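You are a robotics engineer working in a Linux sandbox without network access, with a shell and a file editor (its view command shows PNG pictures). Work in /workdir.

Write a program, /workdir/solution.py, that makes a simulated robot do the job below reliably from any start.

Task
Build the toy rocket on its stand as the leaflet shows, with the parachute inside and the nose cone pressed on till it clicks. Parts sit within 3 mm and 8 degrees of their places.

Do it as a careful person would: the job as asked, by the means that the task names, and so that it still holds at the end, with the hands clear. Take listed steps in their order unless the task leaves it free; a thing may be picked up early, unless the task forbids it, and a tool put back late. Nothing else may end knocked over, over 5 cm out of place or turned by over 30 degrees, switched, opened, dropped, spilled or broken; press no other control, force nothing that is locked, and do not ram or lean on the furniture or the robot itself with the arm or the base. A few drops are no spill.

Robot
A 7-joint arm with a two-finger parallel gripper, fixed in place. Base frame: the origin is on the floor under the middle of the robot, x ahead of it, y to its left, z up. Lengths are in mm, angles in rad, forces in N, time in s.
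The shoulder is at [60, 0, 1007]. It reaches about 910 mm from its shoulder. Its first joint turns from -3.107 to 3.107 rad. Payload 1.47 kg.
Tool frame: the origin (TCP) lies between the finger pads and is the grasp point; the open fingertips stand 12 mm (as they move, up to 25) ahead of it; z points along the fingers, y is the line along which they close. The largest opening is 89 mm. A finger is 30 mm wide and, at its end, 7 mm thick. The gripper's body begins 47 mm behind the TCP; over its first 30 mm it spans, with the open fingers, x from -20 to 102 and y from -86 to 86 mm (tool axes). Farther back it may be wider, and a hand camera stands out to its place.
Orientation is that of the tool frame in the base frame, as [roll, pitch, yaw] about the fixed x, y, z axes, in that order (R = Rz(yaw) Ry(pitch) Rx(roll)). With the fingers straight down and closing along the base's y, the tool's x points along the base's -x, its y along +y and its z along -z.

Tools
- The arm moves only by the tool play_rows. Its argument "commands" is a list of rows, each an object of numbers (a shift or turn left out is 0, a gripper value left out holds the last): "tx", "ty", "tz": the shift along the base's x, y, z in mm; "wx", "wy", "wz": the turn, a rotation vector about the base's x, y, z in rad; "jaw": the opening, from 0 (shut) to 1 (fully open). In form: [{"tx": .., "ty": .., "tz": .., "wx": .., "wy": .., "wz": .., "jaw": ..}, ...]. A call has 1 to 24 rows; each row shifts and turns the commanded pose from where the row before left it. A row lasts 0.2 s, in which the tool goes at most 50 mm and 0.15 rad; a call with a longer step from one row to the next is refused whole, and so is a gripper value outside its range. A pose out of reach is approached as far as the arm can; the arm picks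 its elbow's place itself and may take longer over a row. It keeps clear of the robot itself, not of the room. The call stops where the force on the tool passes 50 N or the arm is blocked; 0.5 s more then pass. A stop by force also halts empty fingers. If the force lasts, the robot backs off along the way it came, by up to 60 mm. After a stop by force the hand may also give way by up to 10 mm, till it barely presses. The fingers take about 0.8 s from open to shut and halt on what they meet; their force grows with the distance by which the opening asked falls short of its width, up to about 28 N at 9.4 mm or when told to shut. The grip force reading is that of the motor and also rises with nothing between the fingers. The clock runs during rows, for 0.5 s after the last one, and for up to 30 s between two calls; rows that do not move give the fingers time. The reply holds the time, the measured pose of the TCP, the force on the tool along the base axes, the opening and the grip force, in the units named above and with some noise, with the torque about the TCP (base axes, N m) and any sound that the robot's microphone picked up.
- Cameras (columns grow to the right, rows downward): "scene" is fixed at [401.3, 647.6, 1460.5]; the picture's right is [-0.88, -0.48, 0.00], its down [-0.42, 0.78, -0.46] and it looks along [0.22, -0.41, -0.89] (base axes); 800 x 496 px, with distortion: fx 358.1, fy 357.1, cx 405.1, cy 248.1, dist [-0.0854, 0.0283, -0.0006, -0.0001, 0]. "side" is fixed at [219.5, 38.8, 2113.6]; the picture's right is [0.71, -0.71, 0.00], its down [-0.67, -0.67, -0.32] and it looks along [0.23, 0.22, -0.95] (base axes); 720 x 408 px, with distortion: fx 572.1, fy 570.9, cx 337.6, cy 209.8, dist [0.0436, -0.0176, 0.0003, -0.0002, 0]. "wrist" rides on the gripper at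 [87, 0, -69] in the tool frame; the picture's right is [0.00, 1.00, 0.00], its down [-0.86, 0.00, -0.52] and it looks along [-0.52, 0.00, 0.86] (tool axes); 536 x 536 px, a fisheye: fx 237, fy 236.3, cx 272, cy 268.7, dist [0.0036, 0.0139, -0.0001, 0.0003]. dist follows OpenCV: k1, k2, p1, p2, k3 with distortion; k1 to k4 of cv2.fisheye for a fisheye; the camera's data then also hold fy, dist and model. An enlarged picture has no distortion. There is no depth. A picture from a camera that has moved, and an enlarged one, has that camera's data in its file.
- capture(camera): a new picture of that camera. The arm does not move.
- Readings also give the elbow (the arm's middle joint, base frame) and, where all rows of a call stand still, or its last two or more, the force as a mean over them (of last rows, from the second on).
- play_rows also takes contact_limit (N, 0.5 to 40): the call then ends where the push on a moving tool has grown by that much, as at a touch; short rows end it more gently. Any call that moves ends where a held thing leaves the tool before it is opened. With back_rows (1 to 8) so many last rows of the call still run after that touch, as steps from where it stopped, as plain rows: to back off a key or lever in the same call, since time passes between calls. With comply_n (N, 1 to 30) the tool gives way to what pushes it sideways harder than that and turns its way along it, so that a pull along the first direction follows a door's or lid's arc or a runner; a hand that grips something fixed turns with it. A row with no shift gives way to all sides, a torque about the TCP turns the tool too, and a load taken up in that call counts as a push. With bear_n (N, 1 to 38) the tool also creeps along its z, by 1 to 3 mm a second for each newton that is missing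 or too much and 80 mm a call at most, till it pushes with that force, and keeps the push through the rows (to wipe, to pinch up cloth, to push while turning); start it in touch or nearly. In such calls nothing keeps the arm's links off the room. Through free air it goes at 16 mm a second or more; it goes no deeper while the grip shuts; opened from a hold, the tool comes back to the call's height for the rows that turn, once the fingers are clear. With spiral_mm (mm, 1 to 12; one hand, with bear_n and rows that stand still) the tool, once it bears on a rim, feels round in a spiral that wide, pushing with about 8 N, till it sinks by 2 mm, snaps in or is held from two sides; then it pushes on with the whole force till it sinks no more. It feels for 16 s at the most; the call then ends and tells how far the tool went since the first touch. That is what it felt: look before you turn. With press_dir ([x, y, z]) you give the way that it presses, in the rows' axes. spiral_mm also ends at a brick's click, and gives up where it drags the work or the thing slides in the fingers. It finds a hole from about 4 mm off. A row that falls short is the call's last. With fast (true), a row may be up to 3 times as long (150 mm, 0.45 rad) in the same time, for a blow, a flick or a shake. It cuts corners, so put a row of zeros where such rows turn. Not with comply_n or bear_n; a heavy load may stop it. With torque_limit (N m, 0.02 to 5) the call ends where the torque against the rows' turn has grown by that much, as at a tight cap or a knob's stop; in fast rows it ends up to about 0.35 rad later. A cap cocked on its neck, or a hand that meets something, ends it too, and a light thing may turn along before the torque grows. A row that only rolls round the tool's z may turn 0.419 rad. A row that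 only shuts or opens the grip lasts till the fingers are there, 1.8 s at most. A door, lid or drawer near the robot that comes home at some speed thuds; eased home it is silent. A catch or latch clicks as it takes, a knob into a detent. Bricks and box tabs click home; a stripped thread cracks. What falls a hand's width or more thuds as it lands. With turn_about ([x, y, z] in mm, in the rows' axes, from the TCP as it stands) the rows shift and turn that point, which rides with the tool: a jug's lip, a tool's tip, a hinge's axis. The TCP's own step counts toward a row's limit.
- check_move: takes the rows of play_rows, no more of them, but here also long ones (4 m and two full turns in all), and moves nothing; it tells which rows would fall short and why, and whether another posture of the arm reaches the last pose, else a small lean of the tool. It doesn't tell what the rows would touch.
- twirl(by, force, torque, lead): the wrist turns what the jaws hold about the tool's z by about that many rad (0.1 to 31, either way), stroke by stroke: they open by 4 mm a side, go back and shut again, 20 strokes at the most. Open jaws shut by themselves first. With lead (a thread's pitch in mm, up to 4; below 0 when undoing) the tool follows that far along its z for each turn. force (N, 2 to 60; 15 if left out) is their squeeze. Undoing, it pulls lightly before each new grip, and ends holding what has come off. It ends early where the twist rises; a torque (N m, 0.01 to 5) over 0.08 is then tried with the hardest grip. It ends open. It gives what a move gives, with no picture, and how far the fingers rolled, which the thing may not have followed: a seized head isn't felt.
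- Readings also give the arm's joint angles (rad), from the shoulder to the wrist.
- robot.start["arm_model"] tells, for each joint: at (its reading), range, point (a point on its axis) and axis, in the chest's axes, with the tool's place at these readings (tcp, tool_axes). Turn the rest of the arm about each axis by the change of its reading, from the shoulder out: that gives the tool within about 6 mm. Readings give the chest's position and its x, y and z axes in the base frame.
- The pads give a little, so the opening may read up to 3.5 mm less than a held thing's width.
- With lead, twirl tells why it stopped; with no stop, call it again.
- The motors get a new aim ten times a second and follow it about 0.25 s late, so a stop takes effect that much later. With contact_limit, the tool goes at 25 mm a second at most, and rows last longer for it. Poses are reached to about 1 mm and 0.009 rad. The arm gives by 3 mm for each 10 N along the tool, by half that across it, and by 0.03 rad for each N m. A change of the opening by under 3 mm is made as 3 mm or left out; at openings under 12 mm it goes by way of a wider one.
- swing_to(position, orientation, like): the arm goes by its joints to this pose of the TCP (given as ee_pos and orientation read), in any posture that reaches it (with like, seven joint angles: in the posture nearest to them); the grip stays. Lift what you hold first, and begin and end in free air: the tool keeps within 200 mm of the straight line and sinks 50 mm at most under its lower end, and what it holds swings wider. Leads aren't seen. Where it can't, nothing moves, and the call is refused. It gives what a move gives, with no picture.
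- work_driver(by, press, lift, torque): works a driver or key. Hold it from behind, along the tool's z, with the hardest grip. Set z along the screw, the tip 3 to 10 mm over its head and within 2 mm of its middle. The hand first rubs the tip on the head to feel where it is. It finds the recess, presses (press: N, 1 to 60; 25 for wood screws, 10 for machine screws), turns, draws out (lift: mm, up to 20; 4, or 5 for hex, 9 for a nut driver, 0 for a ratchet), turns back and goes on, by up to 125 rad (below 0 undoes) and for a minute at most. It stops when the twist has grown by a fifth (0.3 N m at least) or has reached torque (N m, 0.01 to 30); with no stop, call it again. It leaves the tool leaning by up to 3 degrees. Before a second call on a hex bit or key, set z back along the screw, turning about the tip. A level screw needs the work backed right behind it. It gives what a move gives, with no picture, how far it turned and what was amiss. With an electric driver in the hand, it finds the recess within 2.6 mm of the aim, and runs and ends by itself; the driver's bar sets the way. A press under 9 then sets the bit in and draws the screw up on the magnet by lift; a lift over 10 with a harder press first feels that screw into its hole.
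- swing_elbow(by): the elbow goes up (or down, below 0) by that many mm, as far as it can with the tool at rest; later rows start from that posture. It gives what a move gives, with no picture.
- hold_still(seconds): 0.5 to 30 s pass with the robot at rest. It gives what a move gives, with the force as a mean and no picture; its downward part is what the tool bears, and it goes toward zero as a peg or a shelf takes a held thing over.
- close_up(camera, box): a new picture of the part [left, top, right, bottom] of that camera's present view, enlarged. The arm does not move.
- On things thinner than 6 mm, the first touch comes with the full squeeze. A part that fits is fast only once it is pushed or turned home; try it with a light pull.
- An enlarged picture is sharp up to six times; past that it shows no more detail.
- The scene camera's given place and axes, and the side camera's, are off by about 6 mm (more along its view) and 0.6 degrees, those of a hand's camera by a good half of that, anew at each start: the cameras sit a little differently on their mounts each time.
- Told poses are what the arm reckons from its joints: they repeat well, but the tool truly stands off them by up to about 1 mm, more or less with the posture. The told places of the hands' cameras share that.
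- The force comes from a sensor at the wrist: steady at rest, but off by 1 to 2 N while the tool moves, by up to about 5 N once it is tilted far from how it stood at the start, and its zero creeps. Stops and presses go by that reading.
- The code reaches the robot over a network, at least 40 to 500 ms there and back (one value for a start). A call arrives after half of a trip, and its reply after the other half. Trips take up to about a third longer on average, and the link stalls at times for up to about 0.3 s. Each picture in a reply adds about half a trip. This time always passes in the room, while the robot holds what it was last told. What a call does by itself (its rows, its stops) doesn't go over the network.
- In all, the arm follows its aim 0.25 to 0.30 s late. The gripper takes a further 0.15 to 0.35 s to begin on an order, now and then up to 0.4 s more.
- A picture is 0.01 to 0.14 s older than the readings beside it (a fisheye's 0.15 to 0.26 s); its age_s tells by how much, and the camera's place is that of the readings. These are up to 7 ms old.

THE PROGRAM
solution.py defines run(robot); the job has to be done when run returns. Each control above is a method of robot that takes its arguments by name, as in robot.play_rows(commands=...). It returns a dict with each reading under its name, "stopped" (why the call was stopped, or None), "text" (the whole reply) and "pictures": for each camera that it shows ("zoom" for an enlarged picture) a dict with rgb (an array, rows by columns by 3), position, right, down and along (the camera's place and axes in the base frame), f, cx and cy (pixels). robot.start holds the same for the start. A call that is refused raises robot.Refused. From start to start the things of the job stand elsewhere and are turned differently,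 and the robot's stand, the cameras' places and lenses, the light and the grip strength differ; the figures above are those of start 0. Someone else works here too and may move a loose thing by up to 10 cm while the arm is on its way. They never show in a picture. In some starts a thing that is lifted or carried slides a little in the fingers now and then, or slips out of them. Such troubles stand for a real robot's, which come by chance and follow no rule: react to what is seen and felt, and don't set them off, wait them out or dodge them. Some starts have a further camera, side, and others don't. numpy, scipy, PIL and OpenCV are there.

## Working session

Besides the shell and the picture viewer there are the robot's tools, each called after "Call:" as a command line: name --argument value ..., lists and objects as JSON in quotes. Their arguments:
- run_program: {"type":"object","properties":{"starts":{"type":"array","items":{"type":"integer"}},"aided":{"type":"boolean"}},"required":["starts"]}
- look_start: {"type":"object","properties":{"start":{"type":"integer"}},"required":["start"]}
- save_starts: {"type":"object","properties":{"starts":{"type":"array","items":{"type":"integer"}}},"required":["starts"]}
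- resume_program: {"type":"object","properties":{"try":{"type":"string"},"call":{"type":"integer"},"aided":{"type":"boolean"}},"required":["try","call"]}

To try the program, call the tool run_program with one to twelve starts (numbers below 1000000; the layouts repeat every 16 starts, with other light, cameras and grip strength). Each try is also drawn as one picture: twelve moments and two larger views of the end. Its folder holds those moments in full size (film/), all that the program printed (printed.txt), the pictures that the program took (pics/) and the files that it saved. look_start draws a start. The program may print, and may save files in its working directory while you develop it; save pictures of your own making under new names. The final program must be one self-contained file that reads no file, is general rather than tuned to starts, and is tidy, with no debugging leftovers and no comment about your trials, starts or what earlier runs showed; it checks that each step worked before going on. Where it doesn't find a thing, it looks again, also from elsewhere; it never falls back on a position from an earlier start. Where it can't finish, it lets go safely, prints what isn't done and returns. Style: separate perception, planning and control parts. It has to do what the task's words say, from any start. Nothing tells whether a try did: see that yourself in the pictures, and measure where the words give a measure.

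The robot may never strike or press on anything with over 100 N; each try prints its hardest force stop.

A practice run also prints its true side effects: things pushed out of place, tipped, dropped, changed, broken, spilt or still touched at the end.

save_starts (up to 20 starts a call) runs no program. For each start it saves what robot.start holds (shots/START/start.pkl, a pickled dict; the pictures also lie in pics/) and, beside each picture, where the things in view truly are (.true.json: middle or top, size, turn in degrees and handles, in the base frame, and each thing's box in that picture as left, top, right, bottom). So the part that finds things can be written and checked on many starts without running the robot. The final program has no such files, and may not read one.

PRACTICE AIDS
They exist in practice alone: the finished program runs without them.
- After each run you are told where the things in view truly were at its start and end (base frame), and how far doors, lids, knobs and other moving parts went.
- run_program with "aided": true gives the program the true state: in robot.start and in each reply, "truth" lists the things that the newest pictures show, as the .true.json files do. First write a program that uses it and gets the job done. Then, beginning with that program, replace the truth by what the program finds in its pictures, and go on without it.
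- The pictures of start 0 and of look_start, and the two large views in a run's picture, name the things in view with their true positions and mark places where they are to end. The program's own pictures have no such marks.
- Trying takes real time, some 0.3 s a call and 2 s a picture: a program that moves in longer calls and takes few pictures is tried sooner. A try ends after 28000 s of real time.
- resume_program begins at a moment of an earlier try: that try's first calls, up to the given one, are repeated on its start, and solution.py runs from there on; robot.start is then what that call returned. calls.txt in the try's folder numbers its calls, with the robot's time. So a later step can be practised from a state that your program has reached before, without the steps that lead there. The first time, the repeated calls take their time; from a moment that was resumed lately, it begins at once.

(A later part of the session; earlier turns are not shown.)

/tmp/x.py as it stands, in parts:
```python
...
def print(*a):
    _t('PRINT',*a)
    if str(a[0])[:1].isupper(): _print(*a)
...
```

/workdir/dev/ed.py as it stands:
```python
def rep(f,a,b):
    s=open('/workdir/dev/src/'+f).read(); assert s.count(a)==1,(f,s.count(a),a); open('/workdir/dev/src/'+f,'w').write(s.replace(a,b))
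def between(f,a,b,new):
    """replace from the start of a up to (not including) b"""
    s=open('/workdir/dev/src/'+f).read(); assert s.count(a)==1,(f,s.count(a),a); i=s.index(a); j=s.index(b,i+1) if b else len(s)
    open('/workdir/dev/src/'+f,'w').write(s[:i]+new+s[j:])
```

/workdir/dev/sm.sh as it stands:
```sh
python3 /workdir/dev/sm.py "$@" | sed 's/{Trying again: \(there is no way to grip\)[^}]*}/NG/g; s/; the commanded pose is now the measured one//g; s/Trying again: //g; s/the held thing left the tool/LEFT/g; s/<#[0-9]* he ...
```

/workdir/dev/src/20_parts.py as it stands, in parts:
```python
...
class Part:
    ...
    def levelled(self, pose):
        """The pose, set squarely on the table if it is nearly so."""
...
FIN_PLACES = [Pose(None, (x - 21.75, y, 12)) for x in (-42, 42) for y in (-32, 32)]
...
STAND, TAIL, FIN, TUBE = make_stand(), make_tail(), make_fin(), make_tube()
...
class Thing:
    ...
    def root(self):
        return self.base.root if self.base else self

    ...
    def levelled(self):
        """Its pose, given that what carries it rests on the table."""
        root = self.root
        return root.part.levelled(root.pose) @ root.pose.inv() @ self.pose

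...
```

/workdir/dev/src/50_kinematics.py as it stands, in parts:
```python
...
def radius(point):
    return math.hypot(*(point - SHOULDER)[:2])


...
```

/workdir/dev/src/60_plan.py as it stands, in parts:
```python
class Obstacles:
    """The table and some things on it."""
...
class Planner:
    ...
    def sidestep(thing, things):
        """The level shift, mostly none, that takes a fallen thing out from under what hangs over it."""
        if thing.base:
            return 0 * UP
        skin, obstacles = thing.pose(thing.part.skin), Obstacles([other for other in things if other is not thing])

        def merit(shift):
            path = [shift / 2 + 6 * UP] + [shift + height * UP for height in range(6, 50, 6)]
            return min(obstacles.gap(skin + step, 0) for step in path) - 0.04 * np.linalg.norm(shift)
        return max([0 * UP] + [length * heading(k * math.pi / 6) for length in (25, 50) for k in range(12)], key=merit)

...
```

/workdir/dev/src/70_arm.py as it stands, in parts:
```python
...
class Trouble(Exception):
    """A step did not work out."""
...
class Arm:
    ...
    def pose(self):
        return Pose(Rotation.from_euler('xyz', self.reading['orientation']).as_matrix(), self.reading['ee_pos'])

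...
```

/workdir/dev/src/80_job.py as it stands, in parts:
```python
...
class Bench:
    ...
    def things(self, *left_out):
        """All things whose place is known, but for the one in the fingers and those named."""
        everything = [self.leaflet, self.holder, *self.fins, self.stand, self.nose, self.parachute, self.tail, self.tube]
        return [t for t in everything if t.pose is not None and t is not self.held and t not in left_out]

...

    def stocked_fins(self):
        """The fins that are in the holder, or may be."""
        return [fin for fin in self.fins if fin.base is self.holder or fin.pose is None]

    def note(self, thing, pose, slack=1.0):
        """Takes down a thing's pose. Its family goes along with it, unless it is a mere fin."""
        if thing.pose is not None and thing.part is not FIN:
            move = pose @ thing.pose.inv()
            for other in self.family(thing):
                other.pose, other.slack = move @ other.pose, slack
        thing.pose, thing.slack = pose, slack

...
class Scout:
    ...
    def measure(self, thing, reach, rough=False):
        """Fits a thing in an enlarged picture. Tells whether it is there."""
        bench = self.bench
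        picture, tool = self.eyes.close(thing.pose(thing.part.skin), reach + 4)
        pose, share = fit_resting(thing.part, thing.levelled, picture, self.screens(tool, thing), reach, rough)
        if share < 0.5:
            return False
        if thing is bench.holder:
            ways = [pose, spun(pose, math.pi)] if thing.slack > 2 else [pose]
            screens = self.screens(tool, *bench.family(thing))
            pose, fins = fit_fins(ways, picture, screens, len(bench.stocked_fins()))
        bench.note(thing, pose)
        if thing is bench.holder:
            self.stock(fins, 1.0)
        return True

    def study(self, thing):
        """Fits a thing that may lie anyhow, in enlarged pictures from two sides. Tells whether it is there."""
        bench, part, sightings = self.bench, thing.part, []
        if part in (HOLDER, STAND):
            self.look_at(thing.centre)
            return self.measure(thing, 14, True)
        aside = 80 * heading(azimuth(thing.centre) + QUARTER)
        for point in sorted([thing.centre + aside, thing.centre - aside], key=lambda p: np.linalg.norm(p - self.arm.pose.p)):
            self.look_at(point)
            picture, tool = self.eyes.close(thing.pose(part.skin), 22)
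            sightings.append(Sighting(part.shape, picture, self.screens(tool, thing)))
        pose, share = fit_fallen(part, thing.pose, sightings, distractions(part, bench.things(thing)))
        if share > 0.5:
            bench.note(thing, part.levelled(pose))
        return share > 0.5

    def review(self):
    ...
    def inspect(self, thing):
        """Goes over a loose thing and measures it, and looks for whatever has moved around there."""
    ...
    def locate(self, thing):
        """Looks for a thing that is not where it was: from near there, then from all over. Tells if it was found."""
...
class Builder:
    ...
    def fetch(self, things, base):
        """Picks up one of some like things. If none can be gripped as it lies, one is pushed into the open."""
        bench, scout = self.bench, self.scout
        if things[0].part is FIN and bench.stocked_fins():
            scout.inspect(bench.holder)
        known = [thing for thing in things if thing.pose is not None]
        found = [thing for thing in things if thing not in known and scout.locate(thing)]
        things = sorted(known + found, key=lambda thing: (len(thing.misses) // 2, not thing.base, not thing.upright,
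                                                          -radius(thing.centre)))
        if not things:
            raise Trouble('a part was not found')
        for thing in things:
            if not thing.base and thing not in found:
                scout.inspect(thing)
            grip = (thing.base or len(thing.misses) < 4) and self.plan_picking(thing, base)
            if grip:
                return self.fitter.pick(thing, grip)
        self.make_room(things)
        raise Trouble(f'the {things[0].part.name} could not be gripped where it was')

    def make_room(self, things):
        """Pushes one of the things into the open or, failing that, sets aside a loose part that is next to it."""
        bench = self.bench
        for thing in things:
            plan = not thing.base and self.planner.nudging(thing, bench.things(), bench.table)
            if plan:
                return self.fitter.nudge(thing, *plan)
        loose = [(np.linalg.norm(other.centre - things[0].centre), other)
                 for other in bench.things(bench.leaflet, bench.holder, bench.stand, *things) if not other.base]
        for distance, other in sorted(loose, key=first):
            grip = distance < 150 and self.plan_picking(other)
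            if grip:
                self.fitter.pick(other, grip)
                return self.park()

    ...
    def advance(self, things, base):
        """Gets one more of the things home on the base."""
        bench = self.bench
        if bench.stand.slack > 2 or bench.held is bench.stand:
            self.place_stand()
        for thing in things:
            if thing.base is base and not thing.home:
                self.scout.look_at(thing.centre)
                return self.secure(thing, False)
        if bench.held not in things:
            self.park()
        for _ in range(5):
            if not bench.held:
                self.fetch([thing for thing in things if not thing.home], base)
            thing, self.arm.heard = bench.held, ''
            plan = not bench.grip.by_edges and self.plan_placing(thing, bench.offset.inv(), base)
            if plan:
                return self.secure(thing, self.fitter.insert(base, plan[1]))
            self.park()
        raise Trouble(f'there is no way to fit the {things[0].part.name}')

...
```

Call:
run_program --starts '[3,7,12,8,9,14]'

```text
start 3: the program ran to its end; ended at 1516 s after 1012 calls; force stops 0; side effects: rocket nose on the floor; picture: runs/024_start3/film.png
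truly, at the start (base frame, mm): rocket stand middle [473.0, 423.0, 768.0], turned 48.0 degrees; tail section middle [246.0, 431.0, 776.0], turned -156.0 degrees; rocket fin middle [505.0, 101.0, 778.0], turned -50.0 degrees; rocket fin middle [555.0, 142.0, 778.0], turned -50.0 degrees; rocket fin middle [559.0, 37.0, 778.0], turned -50.0 degrees; rocket fin middle [608.0, 77.0, 778.0], turned -50.0 degrees; body tube middle [338.0, 542.0, 787.0], turned 72.0 degrees; rolled parachute middle [590.0, 253.0, 771.0], turned -138.0 degrees; nose cone middle [379.0, 341.0, 759.0], turned -12.0 degrees
truly, at the end (base frame, mm): rocket stand middle [473.0, 423.0, 768.0], turned 48.0 degrees; tail section middle [473.0, 423.0, 802.0], turned 44.0 degrees; rocket fin middle [499.0, 449.0, 795.0], turned 46.0 degrees; rocket fin middle [446.0, 399.0, 796.0], turned -140.0 degrees; rocket fin middle [498.0, 397.0, 796.0], turned -47.0 degrees; rocket fin middle [449.0, 450.0, 796.0], turned 130.0 degrees; body tube middle [473.0, 424.0, 869.0], turned -30.0 degrees; rolled parachute middle [474.0, 423.0, 871.0], turned -102.0 degrees; nose cone middle [223.0, 655.0, 20.0], turned 168.0 degrees; fin holder middle [535.0, 76.0, 752.0], turned -52.0 degrees
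Trying again: the tail section was DROPPED
Trying again: the fin was DROPPED
Trying again: the fin was DROPPED
Trying again: the fin was DROPPED
Trying again: the fin was DROPPED
Trying again: the body tube was DROPPED
Trying again: the parachute was DROPPED
Trying again: the parachute is not where it was
Trying again: the nose cone was DROPPED
Trying again: a part was not found
Trying again: a part was not found
Trying again: a part was not found
Trying again: a part was not found
Trying again: a part was not found
Trying again: a part was not found
Trying again: a part was not found
Trying again: a part was not found
Trying again: a part was not found
Trying again: a part was not found
Trying again: a part was not found
Trying again: a part was not found
Trying again: a part was not found
Giving up: a part was not found
Not fitted: nose cone

start 7: the program ran to its end; ended at 1326 s after 801 calls; force stops 0; side effects: none; picture: runs/024_start7/film.png
truly, at the start (base frame, mm): rocket stand middle [587.0, 165.0, 768.0], turned -86.0 degrees; tail section middle [544.0, 9.0, 776.0], turned 71.0 degrees; rocket fin middle [647.0, -25.0, 778.0], turned -44.0 degrees; rocket fin middle [691.0, 21.0, 778.0], turned -44.0 degrees; rocket fin middle [708.0, -83.0, 778.0], turned -44.0 degrees; rocket fin middle [752.0, -37.0, 778.0], turned -44.0 degrees; body tube middle [469.0, 344.0, 787.0], turned 5.0 degrees; rolled parachute middle [378.0, 217.0, 771.0], turned -100.0 degrees; nose cone middle [648.0, 343.0, 759.0], turned 42.0 degrees; fin holder middle [699.0, -30.0, 752.0], turned -44.0 degrees
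truly, at the end (base frame, mm): rocket stand middle [587.0, 165.0, 768.0], turned -86.0 degrees; tail section middle [587.0, 165.0, 802.0], turned 94.0 degrees; rocket fin middle [623.0, 168.0, 795.0], turned 5.0 degrees; rocket fin middle [584.0, 201.0, 795.0], turned 94.0 degrees; rocket fin middle [551.0, 162.0, 795.0], turned -176.0 degrees; rocket fin middle [590.0, 129.0, 795.0], turned -86.0 degrees; body tube middle [586.0, 165.0, 869.0], turned -116.0 degrees; rolled parachute middle [585.0, 164.0, 871.0], turned -106.0 degrees; nose cone middle [586.0, 165.0, 942.0], turned 80.0 degrees; fin holder middle [698.0, -31.0, 752.0], turned -44.0 degrees
Trying again: the tail section was DROPPED
Trying again: the fin was DROPPED
Trying again: the fin was DROPPED
Trying again: the fin was DROPPED
Trying again: the fin was DROPPED
Trying again: the body tube was DROPPED
Trying again: the parachute was DROPPED
Trying again: the nose cone was DROPPED
The rocket is built.

start 12: the program ran to its end; ended at 1537 s after 890 calls; force stops 0; side effects: none; picture: runs/024_start12/film.png
truly, at the start (base frame, mm): rocket stand middle [536.0, -94.0, 768.0], turned 4.0 degrees; tail section middle [346.0, 241.0, 776.0], turned -15.0 degrees; rocket fin middle [427.0, -248.0, 778.0], turned -82.0 degrees; rocket fin middle [490.0, -240.0, 778.0], turned -82.0 degrees; rocket fin middle [438.0, -332.0, 778.0], turned -82.0 degrees; rocket fin middle [502.0, -323.0, 778.0], turned -82.0 degrees; body tube middle [415.0, 182.0, 787.0], turned -30.0 degrees; rolled parachute middle [321.0, 17.0, 771.0], turned -21.0 degrees; nose cone middle [414.0, -5.0, 759.0], turned -85.0 degrees; fin holder middle [464.0, -284.0, 752.0], turned -82.0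 degrees
truly, at the end (base frame, mm): rocket stand middle [536.0, -94.0, 768.0], turned 4.0 degrees; tail section middle [536.0, -94.0, 802.0], turned -87.0 degrees; rocket fin middle [500.0, -96.0, 795.0], turned -177.0 degrees; rocket fin middle [572.0, -91.0, 796.0], turned 3.0 degrees; rocket fin middle [538.0, -130.0, 796.0], turned -87.0 degrees; rocket fin middle [534.0, -58.0, 795.0], turned 93.0 degrees; body tube middle [536.0, -94.0, 869.0], turned -41.0 degrees; rolled parachute middle [538.0, -94.0, 871.0], turned -52.0 degrees; nose cone middle [536.0, -94.0, 942.0], turned 144.0 degrees; fin holder middle [463.0, -284.0, 752.0], turned -82.0 degrees; leaflet middle [780.0, -208.0, 873.0], turned -81.0 degrees
Trying again: the tail section was DROPPED
Trying again: the fin was DROPPED
Trying again: the fin was DROPPED
Trying again: the fin was DROPPED
Trying again: the fin was DROPPED
Trying again: the body tube was DROPPED
Trying again: the parachute was DROPPED
Trying again: the parachute could not be gripped where it was
Trying again: the nose cone was DROPPED
The rocket is built.

start 8: the program ran to its end; ended at 256 s after 190 calls; force stops 0; side effects: rocket tail on the floor; picture: runs/024_start8/film.png
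truly, at the start (base frame, mm): rocket stand middle [653.0, 223.0, 768.0], turned -50.0 degrees; tail section middle [552.0, 112.0, 776.0], turned 66.0 degrees; rocket fin middle [641.0, -9.0, 778.0], turned -65.0 degrees; rocket fin middle [699.0, 18.0, 778.0], turned -65.0 degrees; rocket fin middle [676.0, -85.0, 778.0], turned -65.0 degrees; rocket fin middle [734.0, -58.0, 778.0], turned -65.0 degrees; body tube middle [553.0, 378.0, 787.0], turned 175.0 degrees; rolled parachute middle [315.0, 397.0, 771.0], turned -139.0 degrees; nose cone middle [383.0, 253.0, 759.0], turned -44.0 degrees
truly, at the end (base frame, mm): rocket stand middle [653.0, 223.0, 768.0], turned -50.0 degrees; tail section middle [954.0, -151.0, 21.0], turned 0.0 degrees; rocket fin middle [641.0, -9.0, 778.0], turned -65.0 degrees; rocket fin middle [699.0, 18.0, 778.0], turned -65.0 degrees; rocket fin middle [676.0, -85.0, 778.0], turned -65.0 degrees; rocket fin middle [734.0, -58.0, 778.0], turned -65.0 degrees; body tube middle [553.0, 378.0, 787.0], turned 175.0 degrees; rolled parachute middle [315.0, 397.0, 771.0], turned -139.0 degrees; nose cone middle [383.0, 253.0, 759.0], turned -44.0 degrees
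Trying again: the tail section was DROPPED
Trying again: the tail section slipped out of the fingers
Trying again: a part was not found
Trying again: a part was not found
Trying again: a part was not found
Trying again: a part was not found
Trying again: a part was not found
Trying again: a part was not found
Trying again: a part was not found
Trying again: a part was not found
Trying again: a part was not found
Trying again: a part was not found
Trying again: a part was not found
Trying again: a part was not found
Giving up: a part was not found
Not fitted: tail section, fin, fin, fin, fin, body tube, parachute, nose cone

start 9: the program ran to its end; ended at 531 s after 273 calls; force stops 0; side effects: none; picture: runs/024_start9/film.png
truly, at the start (base frame, mm): rocket stand middle [598.0, 228.0, 768.0], turned -166.0 degrees; tail section middle [311.0, 374.0, 776.0], turned 8.0 degrees; rocket fin middle [722.0, 44.0, 778.0], turned -60.0 degrees; rocket fin middle [777.0, 76.0, 778.0], turned -60.0 degrees; rocket fin middle [763.0, -29.0, 778.0], turned -60.0 degrees; rocket fin middle [819.0, 3.0, 778.0], turned -60.0 degrees; body tube middle [357.0, 438.0, 787.0], turned -126.0 degrees; rolled parachute middle [492.0, 553.0, 771.0], turned 12.0 degrees; nose cone middle [511.0, 361.0, 759.0], turned -85.0 degrees
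truly, at the end (base frame, mm): rocket stand middle [598.0, 228.0, 768.0], turned -166.0 degrees; tail section middle [521.0, 357.0, 761.0], turned -85.0 degrees; rocket fin middle [722.0, 44.0, 778.0], turned -60.0 degrees; rocket fin middle [777.0, 76.0, 778.0], turned -60.0 degrees; rocket fin middle [763.0, -29.0, 778.0], turned -60.0 degrees; rocket fin middle [819.0, 3.0, 778.0], turned -60.0 degrees; body tube middle [357.0, 438.0, 787.0], turned -126.0 degrees; rolled parachute middle [492.0, 553.0, 771.0], turned 12.0 degrees; nose cone middle [528.0, 422.0, 760.0], turned 81.0 degrees; fin holder middle [770.0, 24.0, 752.0], turned -60.0 degrees
Trying again: the tail section was DROPPED
Trying again: a part was not found
Trying again: a part was not found
Trying again: a part was not found
Trying again: a part was not found
Trying again: a part was not found
Trying again: a part was not found
Trying again: a part was not found
Trying again: a part was not found
Trying again: a part was not found
Trying again: a part was not found
Trying again: a part was not found
Trying again: a part was not found
Trying again: a part was not found
Giving up: a part was not found
Not fitted: tail section, fin, fin, fin, fin, body tube, parachute, nose cone

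start 14: the program ran to its end; ended at 1385 s after 868 calls; force stops 0; side effects: none; picture: runs/024_start14/film.png
truly, at the start (base frame, mm): rocket stand middle [438.0, 527.0, 768.0], turned -30.0 degrees; tail section middle [556.0, 288.0, 776.0], turned 172.0 degrees; rocket fin middle [636.0, 214.0, 778.0], turned -53.0 degrees; rocket fin middle [687.0, 252.0, 778.0], turned -53.0 degrees; rocket fin middle [686.0, 147.0, 778.0], turned -53.0 degrees; rocket fin middle [737.0, 185.0, 778.0], turned -53.0 degrees; body tube middle [184.0, 424.0, 787.0], turned -148.0 degrees; rolled parachute middle [590.0, 423.0, 771.0], turned 168.0 degrees; nose cone middle [369.0, 383.0, 759.0], turned -155.0 degrees
truly, at the end (base frame, mm): rocket stand middle [438.0, 527.0, 768.0], turned -30.0 degrees; tail section middle [438.0, 527.0, 802.0], turned 60.0 degrees; rocket fin middle [407.0, 545.0, 795.0], turned 150.0 degrees; rocket fin middle [470.0, 509.0, 795.0], turned -30.0 degrees; rocket fin middle [456.0, 558.0, 795.0], turned 59.0 degrees; rocket fin middle [420.0, 495.0, 795.0], turned -120.0 degrees; body tube middle [438.0, 527.0, 869.0], turned 161.0 degrees; rolled parachute middle [439.0, 529.0, 871.0], turned 21.0 degrees; nose cone middle [438.0, 527.0, 942.0], turned 110.0 degrees
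Trying again: the tail section was DROPPED
Trying again: the fin was DROPPED
Trying again: the fin was DROPPED
Trying again: the fin was DROPPED
Trying again: the fin was DROPPED
Trying again: the fin has slid in the fingers
Trying again: there is no way to fit the fin
Trying again: the body tube was DROPPED
Trying again: the parachute was DROPPED
Trying again: the nose cone was DROPPED
The rocket is built.
```

```bash
cd /workdir && grep -E "fit o.* fin holder" runs/024_start3/trace.txt | cut -c1-90 | awk '{print $2,$8,$9}' | uniq -f1 | head -12; echo; n=$(grep -n "tail section slipped" runs/024_start8/trace.txt | head -1 | cut -d: -f1); sed -n "$((n-12)),$((n+5))p" runs/024_start8/trace.txt | sed 's/ q \[[^]]*\]//; s/ F \[[^]]*\]//' | grep -v ">> travel" | cut -c1-150; echo; W=1300 bash dev/sm.sh 024 14 | tr '|' '\n' | grep -B1 -A1 "no way to fit" | cut -c1-700
```

```text
o028 [556.2, 90.4,
o037 [555.6, 90.3,
o049 [555.8, 90.6,
o055 [555.1, 89.9,
o063 [535.2, 76.4,

#39 t59 play_rows 13 [65.4, -21.1, -83.5]   -> [486.8, 219.4, 806.7] w 64.5 | 
  fit o014 tail section share 0.93 at [566.0, 223.5, 760.9] yaw 92.8 axis [-0.999, -0.05, 0.001] moved [-0.5, 0.5, -0.0]
#41 t60 play_rows 1 [-0.4, 0.0, 0.0]   -> [486.9, 219.1, 806.9] w 64.5 | 
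#42 t63 play_rows 11 [27.8, 1.8, -38.4] {'contact_limit': 6}  -> [514.2, 221.1, 768.2] w 64.5 | 
#43 t65 play_rows 1 [0.0, 0.0, 0.0]  [0.0] -> [514.0, 221.1, 768.3] w 42.1 | 
#44 t66 play_rows 5 [0.0, -0.2, 20.0]   -> [514.6, 221.2, 788.2] w 42.1 | 
>> park
>> put_down
#45 t69 play_rows 8 [0.0, 0.0, 150.0]   -> [513.7, 220.9, 937.9] w 42.1 | 
#46 t72 play_rows 20 [2.2, -99.1, -0.0]   -> [553.7, 86.7, 892.1] w 0.0 | heard: thud stopped in row 11: the held thing left the tool; the commanded p
#47 t73 hold_stil 0 [0.0, 0.0, 0.0] {'seconds': 1.0}  -> [553.7, 86.7, 892.2] w 0.0 | heard: thud, thud
PRINT Trying again: the tail section slipped out of the fingers
#48 t75 play_rows 5 [6.0, 4.1, 29.1] {'contact_limit': 10}  -> [559.3, 90.7, 921.1] w 0.0 | 
>> advance tail section stand
>> park
>> fetch tail section stand
>> locate tail section

 fin: {locate fin} FALLEN o050 0.59 z748 [-0.67,-0.0,-0.74] GE48 15/113 r643 {put_down} HELD o057 0.81 [-0.2, -0.0, 4.1] [-0.0, -0.06, 0.0] {the fin has slid in the fingers} 
 fin: {put_down} GE48 12/101 r640 {put_down} GE48 35/56 r649 {put_down} HELD o068 0.73 [-1.8, 0.2, -0.2] [0.0, 0.03, -0.0] {put_down} HELD o072 0.89 [-1.2, -0.1, -1.3] [-0.0, 0.04, 0.0] GE48 58/32 r586 {put_down} HELD o076 0.81 [-0.0, 0.1, 0.4] [0.01, -0.04, -0.0] {there is no way to fit the fin} 
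 fin: n6 L0.7 F7/4 h-0.3 
```

```bash
cd /workdir && sed -n '/fit o055/,/fit o063/p' runs/024_start3/trace.txt | sed 's/ q \[[^]]*\]//' | grep -v -E ">> travel|touch|play_rows 3 |inside|press|search|>> " | cut -c1-140 | head -40
python3 - <<'E'
import glob,re,ast
print('real slips')
for d in sorted(glob.glob('runs/0*_start*')):
    try: L=open(d+'/trace.txt').read().split('\n')
    except: continue
    t0=None;part='';prev=None
    for i,l in enumerate(L):
        if l.startswith('>> pick'): part=l[8:12]; t0=None
        m=re.match(r'#\d+ t(\d+) (\S+) (\d+) (\[.*?\]).*-> (\[.*?\]) F.* w ([\d.]+)',l)
        if not m: continue
        if '[0.0] ->' in l and t0 is None: t0=int(m[1]); z0=ast.literal_eval(m[5])[2]; p0=ast.literal_eval(m[5])
        if 'left the tool' in l and float(m[6])<35 and t0:
            p=ast.literal_eval(m[5]); print(d[5:].replace('_start',':'),part,f'dt{int(m[1])-t0} h{p[2]-z0:.0f} d{((p[0]-p0[0])**2+(p[1]-p0[1])**2)**.5:.0f}',end='; '); t0=None
E
```

```text
  fit o055 fin holder share 1.00 at [555.1, 89.9, 740.1] yaw -50.0 axis [-0.0, 0.0, 1.0] moved [-0.7, -0.7, 0.1]
  fit  fin share 0.36 at [489.1, 119.4, 752.1] yaw -50.4 axis [-0.001, 0.0, 1.0] moved [-0.5, 1.2, 0.0]
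  fit  fin share 0.23 at [540.0, 154.3, 752.1] yaw -50.6 axis [-0.001, 0.0, 1.0] moved [1.4, -5.0, -0.0]
  fit  fin share 0.70 at [543.4, 54.6, 752.2] yaw -50.3 axis [-0.0, 0.0, 1.0] moved [-0.2, 0.8, -0.0]
  fit  fin share 0.96 at [592.7, 95.6, 752.2] yaw -50.1 axis [-0.0, 0.001, 1.0] moved [0.1, 0.6, 0.0]
#209 t315 play_rows 7 [-56.5, 85.5, 0.0]   -> [405.5, 158.8, 890.3] F [-0.9, -0.0, 0.0] w 88.3 | 
  view o056 fin h 0.95/0.9 fin 0.68/1.0 fin 0.89/1.0 fin 0.25/1.0 stand 0.92/0.8 nose  0.80/1.0 parac 0.66/1.0
#211 t317 play_rows 7 [-65.8, -33.0, 0.0]   -> [340.5, 125.9, 890.0] F [-1.0, -0.1, 0.0] w 88.3 | 
#213 t320 play_rows 8 [-71.3, 99.2, 0.0]   -> [268.7, 225.5, 889.8] F [-1.1, 0.1, 0.2] w 88.3 | 
  fallen o057 fin share 0.93 centre [379.1, 231.2, 744.1] up [-0.05, 1.0, 0.01] 1s
#215 t323 swing_to 0 [0.0, 0.0, 0.0]   -> [513.3, 65.4, 890.0] F [-1.1, 0.0, -0.1] w 88.3 | 
  view o059 fin h 0.96/0.9 fin 0.73/0.3 fin 0.63/0.9 fin 0.84/1.0 fin 0.21/1.0 parac 0.70/1.0
  fit o060 fin share 0.96 at [592.2, 95.7, 753.7] yaw -50.1 axis [-0.001, -0.005, 1.0] moved [-0.4, -0.1, 0.0]
  grip fin S 0/0 r553
#218 t326 play_rows 1 [0.0, 0.0, 0.0]  [0.2804054054054054] -> [513.6, 63.8, 890.3] F [-1.1, 0.1, -0.1] w 24.8 | 
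#219 t330 swing_to 0 [0.0, 0.0, 0.0]   -> [613.5, 69.6, 862.1] F [-1.0, 0.1, 0.3] w 24.8 | 
#220 t331 play_rows 6 [0.0, 0.0, -25.0]   -> [613.9, 69.6, 837.0] F [-0.9, 0.1, 0.1] w 24.8 | 
  fit o061 fin share 0.98 at [592.0, 95.8, 753.6] yaw -50.2 axis [-0.001, -0.004, 1.0] moved [-0.2, 0.1, -0.1]
#222 t332 play_rows 1 [-0.2, 0.2, -0.0]   -> [614.1, 69.6, 837.3] F [-0.9, 0.1, 0.2] w 24.8 | 
#223 t335 play_rows 10 [0.0, 0.2, -43.2] {'contact_limit': 6}  -> [613.5, 69.6, 794.0] F [-0.9, 0.0, 0.1] w 24.8 | 
#224 t336 play_rows 1 [0.0, 0.0, 0.0]  [0.0] -> [613.6, 69.6, 794.1] F [-0.9, 0.1, 0.2] w 2.9 | 
#225 t337 play_rows 2 [0.0, 0.0, 5.0]   -> [614.4, 69.0, 799.3] F [-1.2, -0.1, 0.0] w 2.9 | 
#226 t339 play_rows 6 [-21.7, -12.5, 0.0]   -> [592.0, 56.8, 798.9] F [-0.3, 0.5, 0.5] w 2.9 | 
#227 t341 play_rows 6 [-0.1, -0.1, 25.0]   -> [592.5, 56.9, 824.2] F [-0.9, 0.2, -0.1] w 2.9 | 
#228 t343 play_rows 5 [0.0, 0.0, 75.0]   -> [592.2, 56.9, 899.9] F [-1.0, 0.1, 0.1] w 2.9 | 
#229 t345 play_rows 9 [-70.4, 216.6, 15.0]   -> [521.5, 273.5, 913.6] F [-0.9, 0.1, 0.2] w 2.9 | 
#230 t347 play_rows 5 [-14.8, 45.6, 0.0]  [0.3141891891891892] -> [506.6, 318.9, 913.6] F [-1.0, 0.0, 0.1] w 28.1 | heard: thud
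#231 t348 hold_stil 0 [0.0, 0.0, 0.0] {'seconds': 0.5}  -> [506.8, 319.0, 913.9] F [-1.0, 0.0, 0.1] w 28.1 | 
PRINT Trying again: the fin was DROPPED
#232 t350 play_rows 5 [0.0, -0.1, 30.0] {'contact_limit': 10}  -> [507.1, 319.3, 943.9] F [-0.9, 0.2, -0.1] w 28.1 | 
#233 t351 play_rows 1 [0.0, 0.0, 0.0]  [1.0] -> [507.2, 319.2, 943.8] F [-0.9, 0.1, 0.0] w 88.3 | 
#234 t354 swing_to 0 [0.0, 0.0, 0.0]   -> [461.6, 73.0, 890.2] F [-0.9, 0.4, 0.0] w 88.3 | 
  view o062 fin h 0.53/1.0 fin 0.86/0.9 fin 0.61/1.0 fin 0.86/1.0 nose  0.81/1.0 parac 0.62/1.0
  fit o063 fin holder share 1.00 at [535.2, 76.4, 740.0] yaw -51.5 axis [-0.0, 0.0, 1.0] moved [-19.9, -13.5, -0.0]
real slips
019:0 fin dt10 h102 d725; 019:0 fin dt6 h130 d384; 019:4 fin dt3 h58 d0; 020:11 body dt44 h138 d151; 020:13 fin dt8 h119 d254; 020:13 fin dt6 h112 d102; 020:6 fin dt6 h108 d34; 020:8 nose dt4 h96 d1; 020:9 fin dt8 h119 d252; 021:2 fin dt0 h0 d0; 022:4 tail dt6 h122 d290; 022:4 fin dt12 h128 d434; 022:4 fin dt5 h148 d1; 022:4 fin dt1 h29 d0; 022:4 fin dt6 h118 d288; 022:4 fin dt5 h120 d148; 023:5 body dt16 h116 d154; 024:8 tail dt7 h124 d140; 
```

```bash
cd /workdir/dev && python3 - <<'E'
from ed import *
P='60_plan.py'; J='80_job.py'
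between(P,'''        """The level shift, mostly none''','''        def merit(shift):''','''        """The level shift, mostly none, that takes a fallen thing out from under the rocket's fins."""
        skin = thing.pose(thing.part.skin)
        obstacles = Obstacles([other for other in things if other.root.part is STAND and other is not thing])

''')
rep(J,'''        if share > 0.5:
            bench.note(thing, part.levelled(pose))
        return share > 0.5
''','''        if share < 0.5:
            return False
        bench.note(thing, part.levelled(pose))
        if part is FIN and any(np.linalg.norm((bench.holder.pose @ place)(FIN.centre) - thing.centre) < 5 for place in FIN_PLACES):
            thing.base = bench.holder
        return True
''')
rep(J,'''    def stocked_fins(self):''','''    def loose_parts(self, *left_out):
        """The rocket's parts that stand or lie about by themselves."""
        return [thing for thing in self.things(self.leaflet, self.holder, self.stand, *left_out) if not thing.base]

    def stocked_fins(self):''')
between(J,'        known = [thing for thing in things if thing.pose is not None]','            grip = (thing.base or len','''        known = [thing for thing in things if thing.pose is not None or scout.locate(thing)]
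        if not known:
            for other in bench.loose_parts():       # it may have knocked one of them away, and lie in its place
                scout.inspect(other)
            raise Trouble(f'the {things[0].part.name} was not found')
        known.sort(key=lambda thing: (len(thing.misses) // 2, not thing.base, not thing.upright, -radius(thing.centre)))
        for thing in known:
            if not thing.base:
                scout.inspect(thing)
''')
rep(J,"        self.make_room(things)\n","        self.make_room(known)\n")
rep(J,'''        loose = [(np.linalg.norm(other.centre - things[0].centre), other)
                 for other in bench.things(bench.leaflet, bench.holder, bench.stand, *things) if not other.base]
''','''        loose = [(np.linalg.norm(other.centre - things[0].centre), other) for other in bench.loose_parts(*things)]
''')
rep(J,"        for _ in range(5):\n            if not bench.held:","        for _ in range(6):\n            if not bench.held:")
E
cd /workdir; n=$(grep -n "advance body" runs/020_start11/trace.txt | head -1 | cut -d: -f1); sed -n "$n,\$p" runs/020_start11/trace.txt | sed 's/ q \[[^]]*\]//' | sed -n '/>> insert/,/advance para/p' | grep -v -E ">> travel|PRINT   press" | cut -c1-190 | tail -42
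```

```text
>> insert body tube
#277 t409 play_rows 5 [0.0, 0.0, 50.0]   -> [456.3, 397.7, 842.4] F [0.2, -0.3, -0.5] w 42.0 | 
#278 t412 play_rows 13 [0.3, -96.9, 103.2]   -> [456.2, 300.1, 945.2] F [0.2, -0.2, -0.7] w 42.0 | 
#279 t415 play_rows 13 [-34.0, -89.1, 51.4]   -> [422.3, 211.4, 997.3] F [0.3, -0.2, -0.2] w 42.0 | 
#280 t417 swing_to 0 [0.0, 0.0, 0.0]   -> [421.9, 212.1, 996.6] F [0.2, -0.3, 0.0] w 42.0 | 
  held o063 nose cone share 0.93 slid [0.88, -0.09, -0.52] turn [0.001, 0.002, 0.001]
#282 t419 play_rows 6 [0.0, -0.0, -25.0] {'contact_limit': 4}  -> [421.9, 212.2, 972.0] F [-0.1, -0.4, 0.1] w 42.0 | 
  held o064 nose cone share 0.95 slid [-0.02, -0.01, 0.04] turn [0.0, -0.001, 0.001]
  fit o065 body tube share 0.94 at [415.8, 214.0, 823.4] yaw 7.0 axis [0.003, -0.001, 1.0] moved [-1.5, 0.2, 0.3]
#284 t422 play_rows 3 [-17.7, 7.1, 0.0]   -> [404.1, 219.4, 972.1] F [0.2, -0.4, 0.0] w 42.0 | 
#285 t423 play_rows 5 [0.0, 0.0, -13.6] {'contact_limit': 4}  -> [404.3, 219.4, 958.4] F [0.2, -0.4, 0.0] w 42.0 | 
#286 t424 play_rows 3 [-0.1, -0.3, 0.5]   -> [404.3, 219.5, 958.5] F [0.1, -0.4, 0.1] w 42.0 | 
#287 t425 play_rows 3 [-0.1, -0.4, -0.6]   -> [404.5, 218.4, 958.4] F [0.1, -0.4, 0.0] w 42.0 | 
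#288 t427 play_rows 3 [-0.2, 0.4, 0.5]   -> [404.5, 218.5, 958.4] F [0.1, -0.3, 0.0] w 42.0 | 
#289 t429 play_rows 7 [0.0, 0.0, -13.6] {'contact_limit': 6}  -> [404.1, 219.0, 945.3] F [0.1, -0.4, 0.0] w 42.0 | 
PRINT nose cone left 1.99 planned 1.0
#290 t430 play_rows 1 [0.0, 0.0, 0.0]  [0.5855855855855856] -> [404.1, 219.0, 945.3] F [0.1, -0.4, 0.1] w 51.4 | 
#291 t431 play_rows 5 [-37.8, 16.1, 18.5]   -> [366.0, 234.4, 963.5] F [0.2, -0.6, 0.5] w 51.4 | 
>> secure nose cone
  height o066 nose cone -0.3 share 0.95
>> push_home nose cone
#293 t433 play_rows 1 [0.0, 0.0, 0.0]  [0.0] -> [366.2, 234.4, 963.4] F [0.2, -0.5, 0.2] w 0.0 | 
#294 t435 play_rows 6 [0.0, 0.0, 100.0]   -> [366.6, 234.7, 1063.8] F [0.2, -0.3, 0.2] w 0.0 | 
#295 t438 swing_to 0 [0.0, 0.0, 0.0]   -> [416.1, 213.5, 1063.7] F [0.1, 0.0, -0.2] w 0.0 | 
#296 t440 play_rows 6 [0.0, 0.0, -34.7]   -> [416.0, 214.2, 1028.4] F [0.3, 0.1, -0.1] w 0.0 | 
  fit o067 nose cone share 0.97 at [416.8, 213.4, 906.7] yaw -23.1 axis [0.0, 0.001, 1.0] moved [0.7, -0.6, 0.4]
#298 t441 play_rows 5 [0.4, -0.4, -16.6]   -> [416.3, 213.9, 1012.2] F [0.3, -0.0, -0.1] w 0.0 | 
#299 t443 play_rows 5 [0.0, 0.0, -7.5] {'contact_limit': 6}  -> [416.6, 213.9, 1004.6] F [0.2, -0.1, 0.2] w 0.0 | 
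#300 t444 play_rows 5 [-0.0, -0.0, -3.0]   -> [417.0, 214.2, 1004.5] F [-0.2, -0.1, 4.8] w 0.0 | 
#301 t446 play_rows 5 [-0.1, -0.0, -3.0]   -> [417.4, 214.4, 1004.6] F [-0.4, -0.5, 9.3] w 0.0 | 
#302 t448 play_rows 5 [-0.1, -0.1, -3.0]   -> [417.8, 214.5, 1004.5] F [-0.8, -0.7, 13.6] w 0.0 | 
#303 t449 play_rows 5 [-0.2, -0.1, -3.0]   -> [418.3, 215.0, 1004.7] F [-1.0, -1.1, 17.9] w 0.0 | 
#304 t451 play_rows 5 [-0.2, -0.2, -3.0]   -> [418.8, 215.1, 1004.5] F [-1.0, -1.2, 22.0] w 0.0 | 
#305 t452 play_rows 5 [-0.2, -0.2, -3.0]   -> [419.2, 215.2, 1003.9] F [-0.5, -1.1, 24.4] w 0.0 | 
#306 t454 play_rows 5 [-0.1, -0.2, -3.0]   -> [419.9, 214.9, 1003.5] F [-1.9, -1.3, 28.7] w 0.0 | heard: snap
#307 t456 play_rows 7 [0.0, 0.0, 12.5]   -> [417.2, 213.6, 1003.6] F [-0.6, -0.1, 10.7] w 0.0 | 
PRINT nose cone pushed, left -0.64 True
#308 t457 play_rows 5 [0.0, 0.0, 30.0]   -> [416.0, 212.7, 1026.5] F [0.1, 0.0, -0.3] w 0.0 | 
>> secure nose cone
  height o068 nose cone -1.3 share 0.97
#310 t459 play_rows 1 [0.0, 0.0, 0.0]  [1.0] -> [416.0, 212.8, 1026.3] F [0.2, -0.0, -0.2] w 88.9 | 
#311 t462 play_rows 12 [13.3, 7.7, 23.9]   -> [429.1, 220.5, 1050.0] F [0.2, -0.3, 0.1] w 88.9 | 
```

```bash
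cd /workdir/dev && cat build.sh && bash build.sh x_none.py && wc -l ../solution.py src/*.py && python3 -m pyflakes ../solution.py | head; ls /workdir/dev; ls /workdir/runs | tail -5
```

```text
#!/bin/bash
# usage: build.sh [extra file appended after the sources]
cd /workdir/dev; cat src/*.py $1 > /workdir/solution.py; python3 -m py_compile /workdir/solution.py
  2405 ../solution.py
    12 src/00_head.py
   187 src/10_geometry.py
   262 src/20_parts.py
   208 src/30_camera.py
   170 src/40_survey.py
   150 src/45_refine.py
   106 src/50_kinematics.py
   439 src/60_plan.py
   165 src/70_arm.py
   706 src/80_job.py
  4810 total
bak
base0.py
build.sh
chk_hand.py
data.py
dry.py
dryall.sh
ed.py
fal.py
fuzz.py
fz.sh
m1.pkl
m1.py
m2.pkl
m2.py
m3.pkl
m3.py
m4.py
m5.py
metro.py
mkworld.py
mont.py
ov.py
ovz.py
sm.py
sm.sh
src
t_cal.py
t_col.py
t_fin.py
t_find.py
t_held.py
t_leaf.py
t_plan.py
tr.sh
trace.txt
truth.py
worlds.pkl
x_collect.py
x_dbg.py
x_drop.py
x_none.py
x_nudge.py
024_start14
024_start3
024_start7
024_start8
024_start9
python3.13: No module named pyflakes
```

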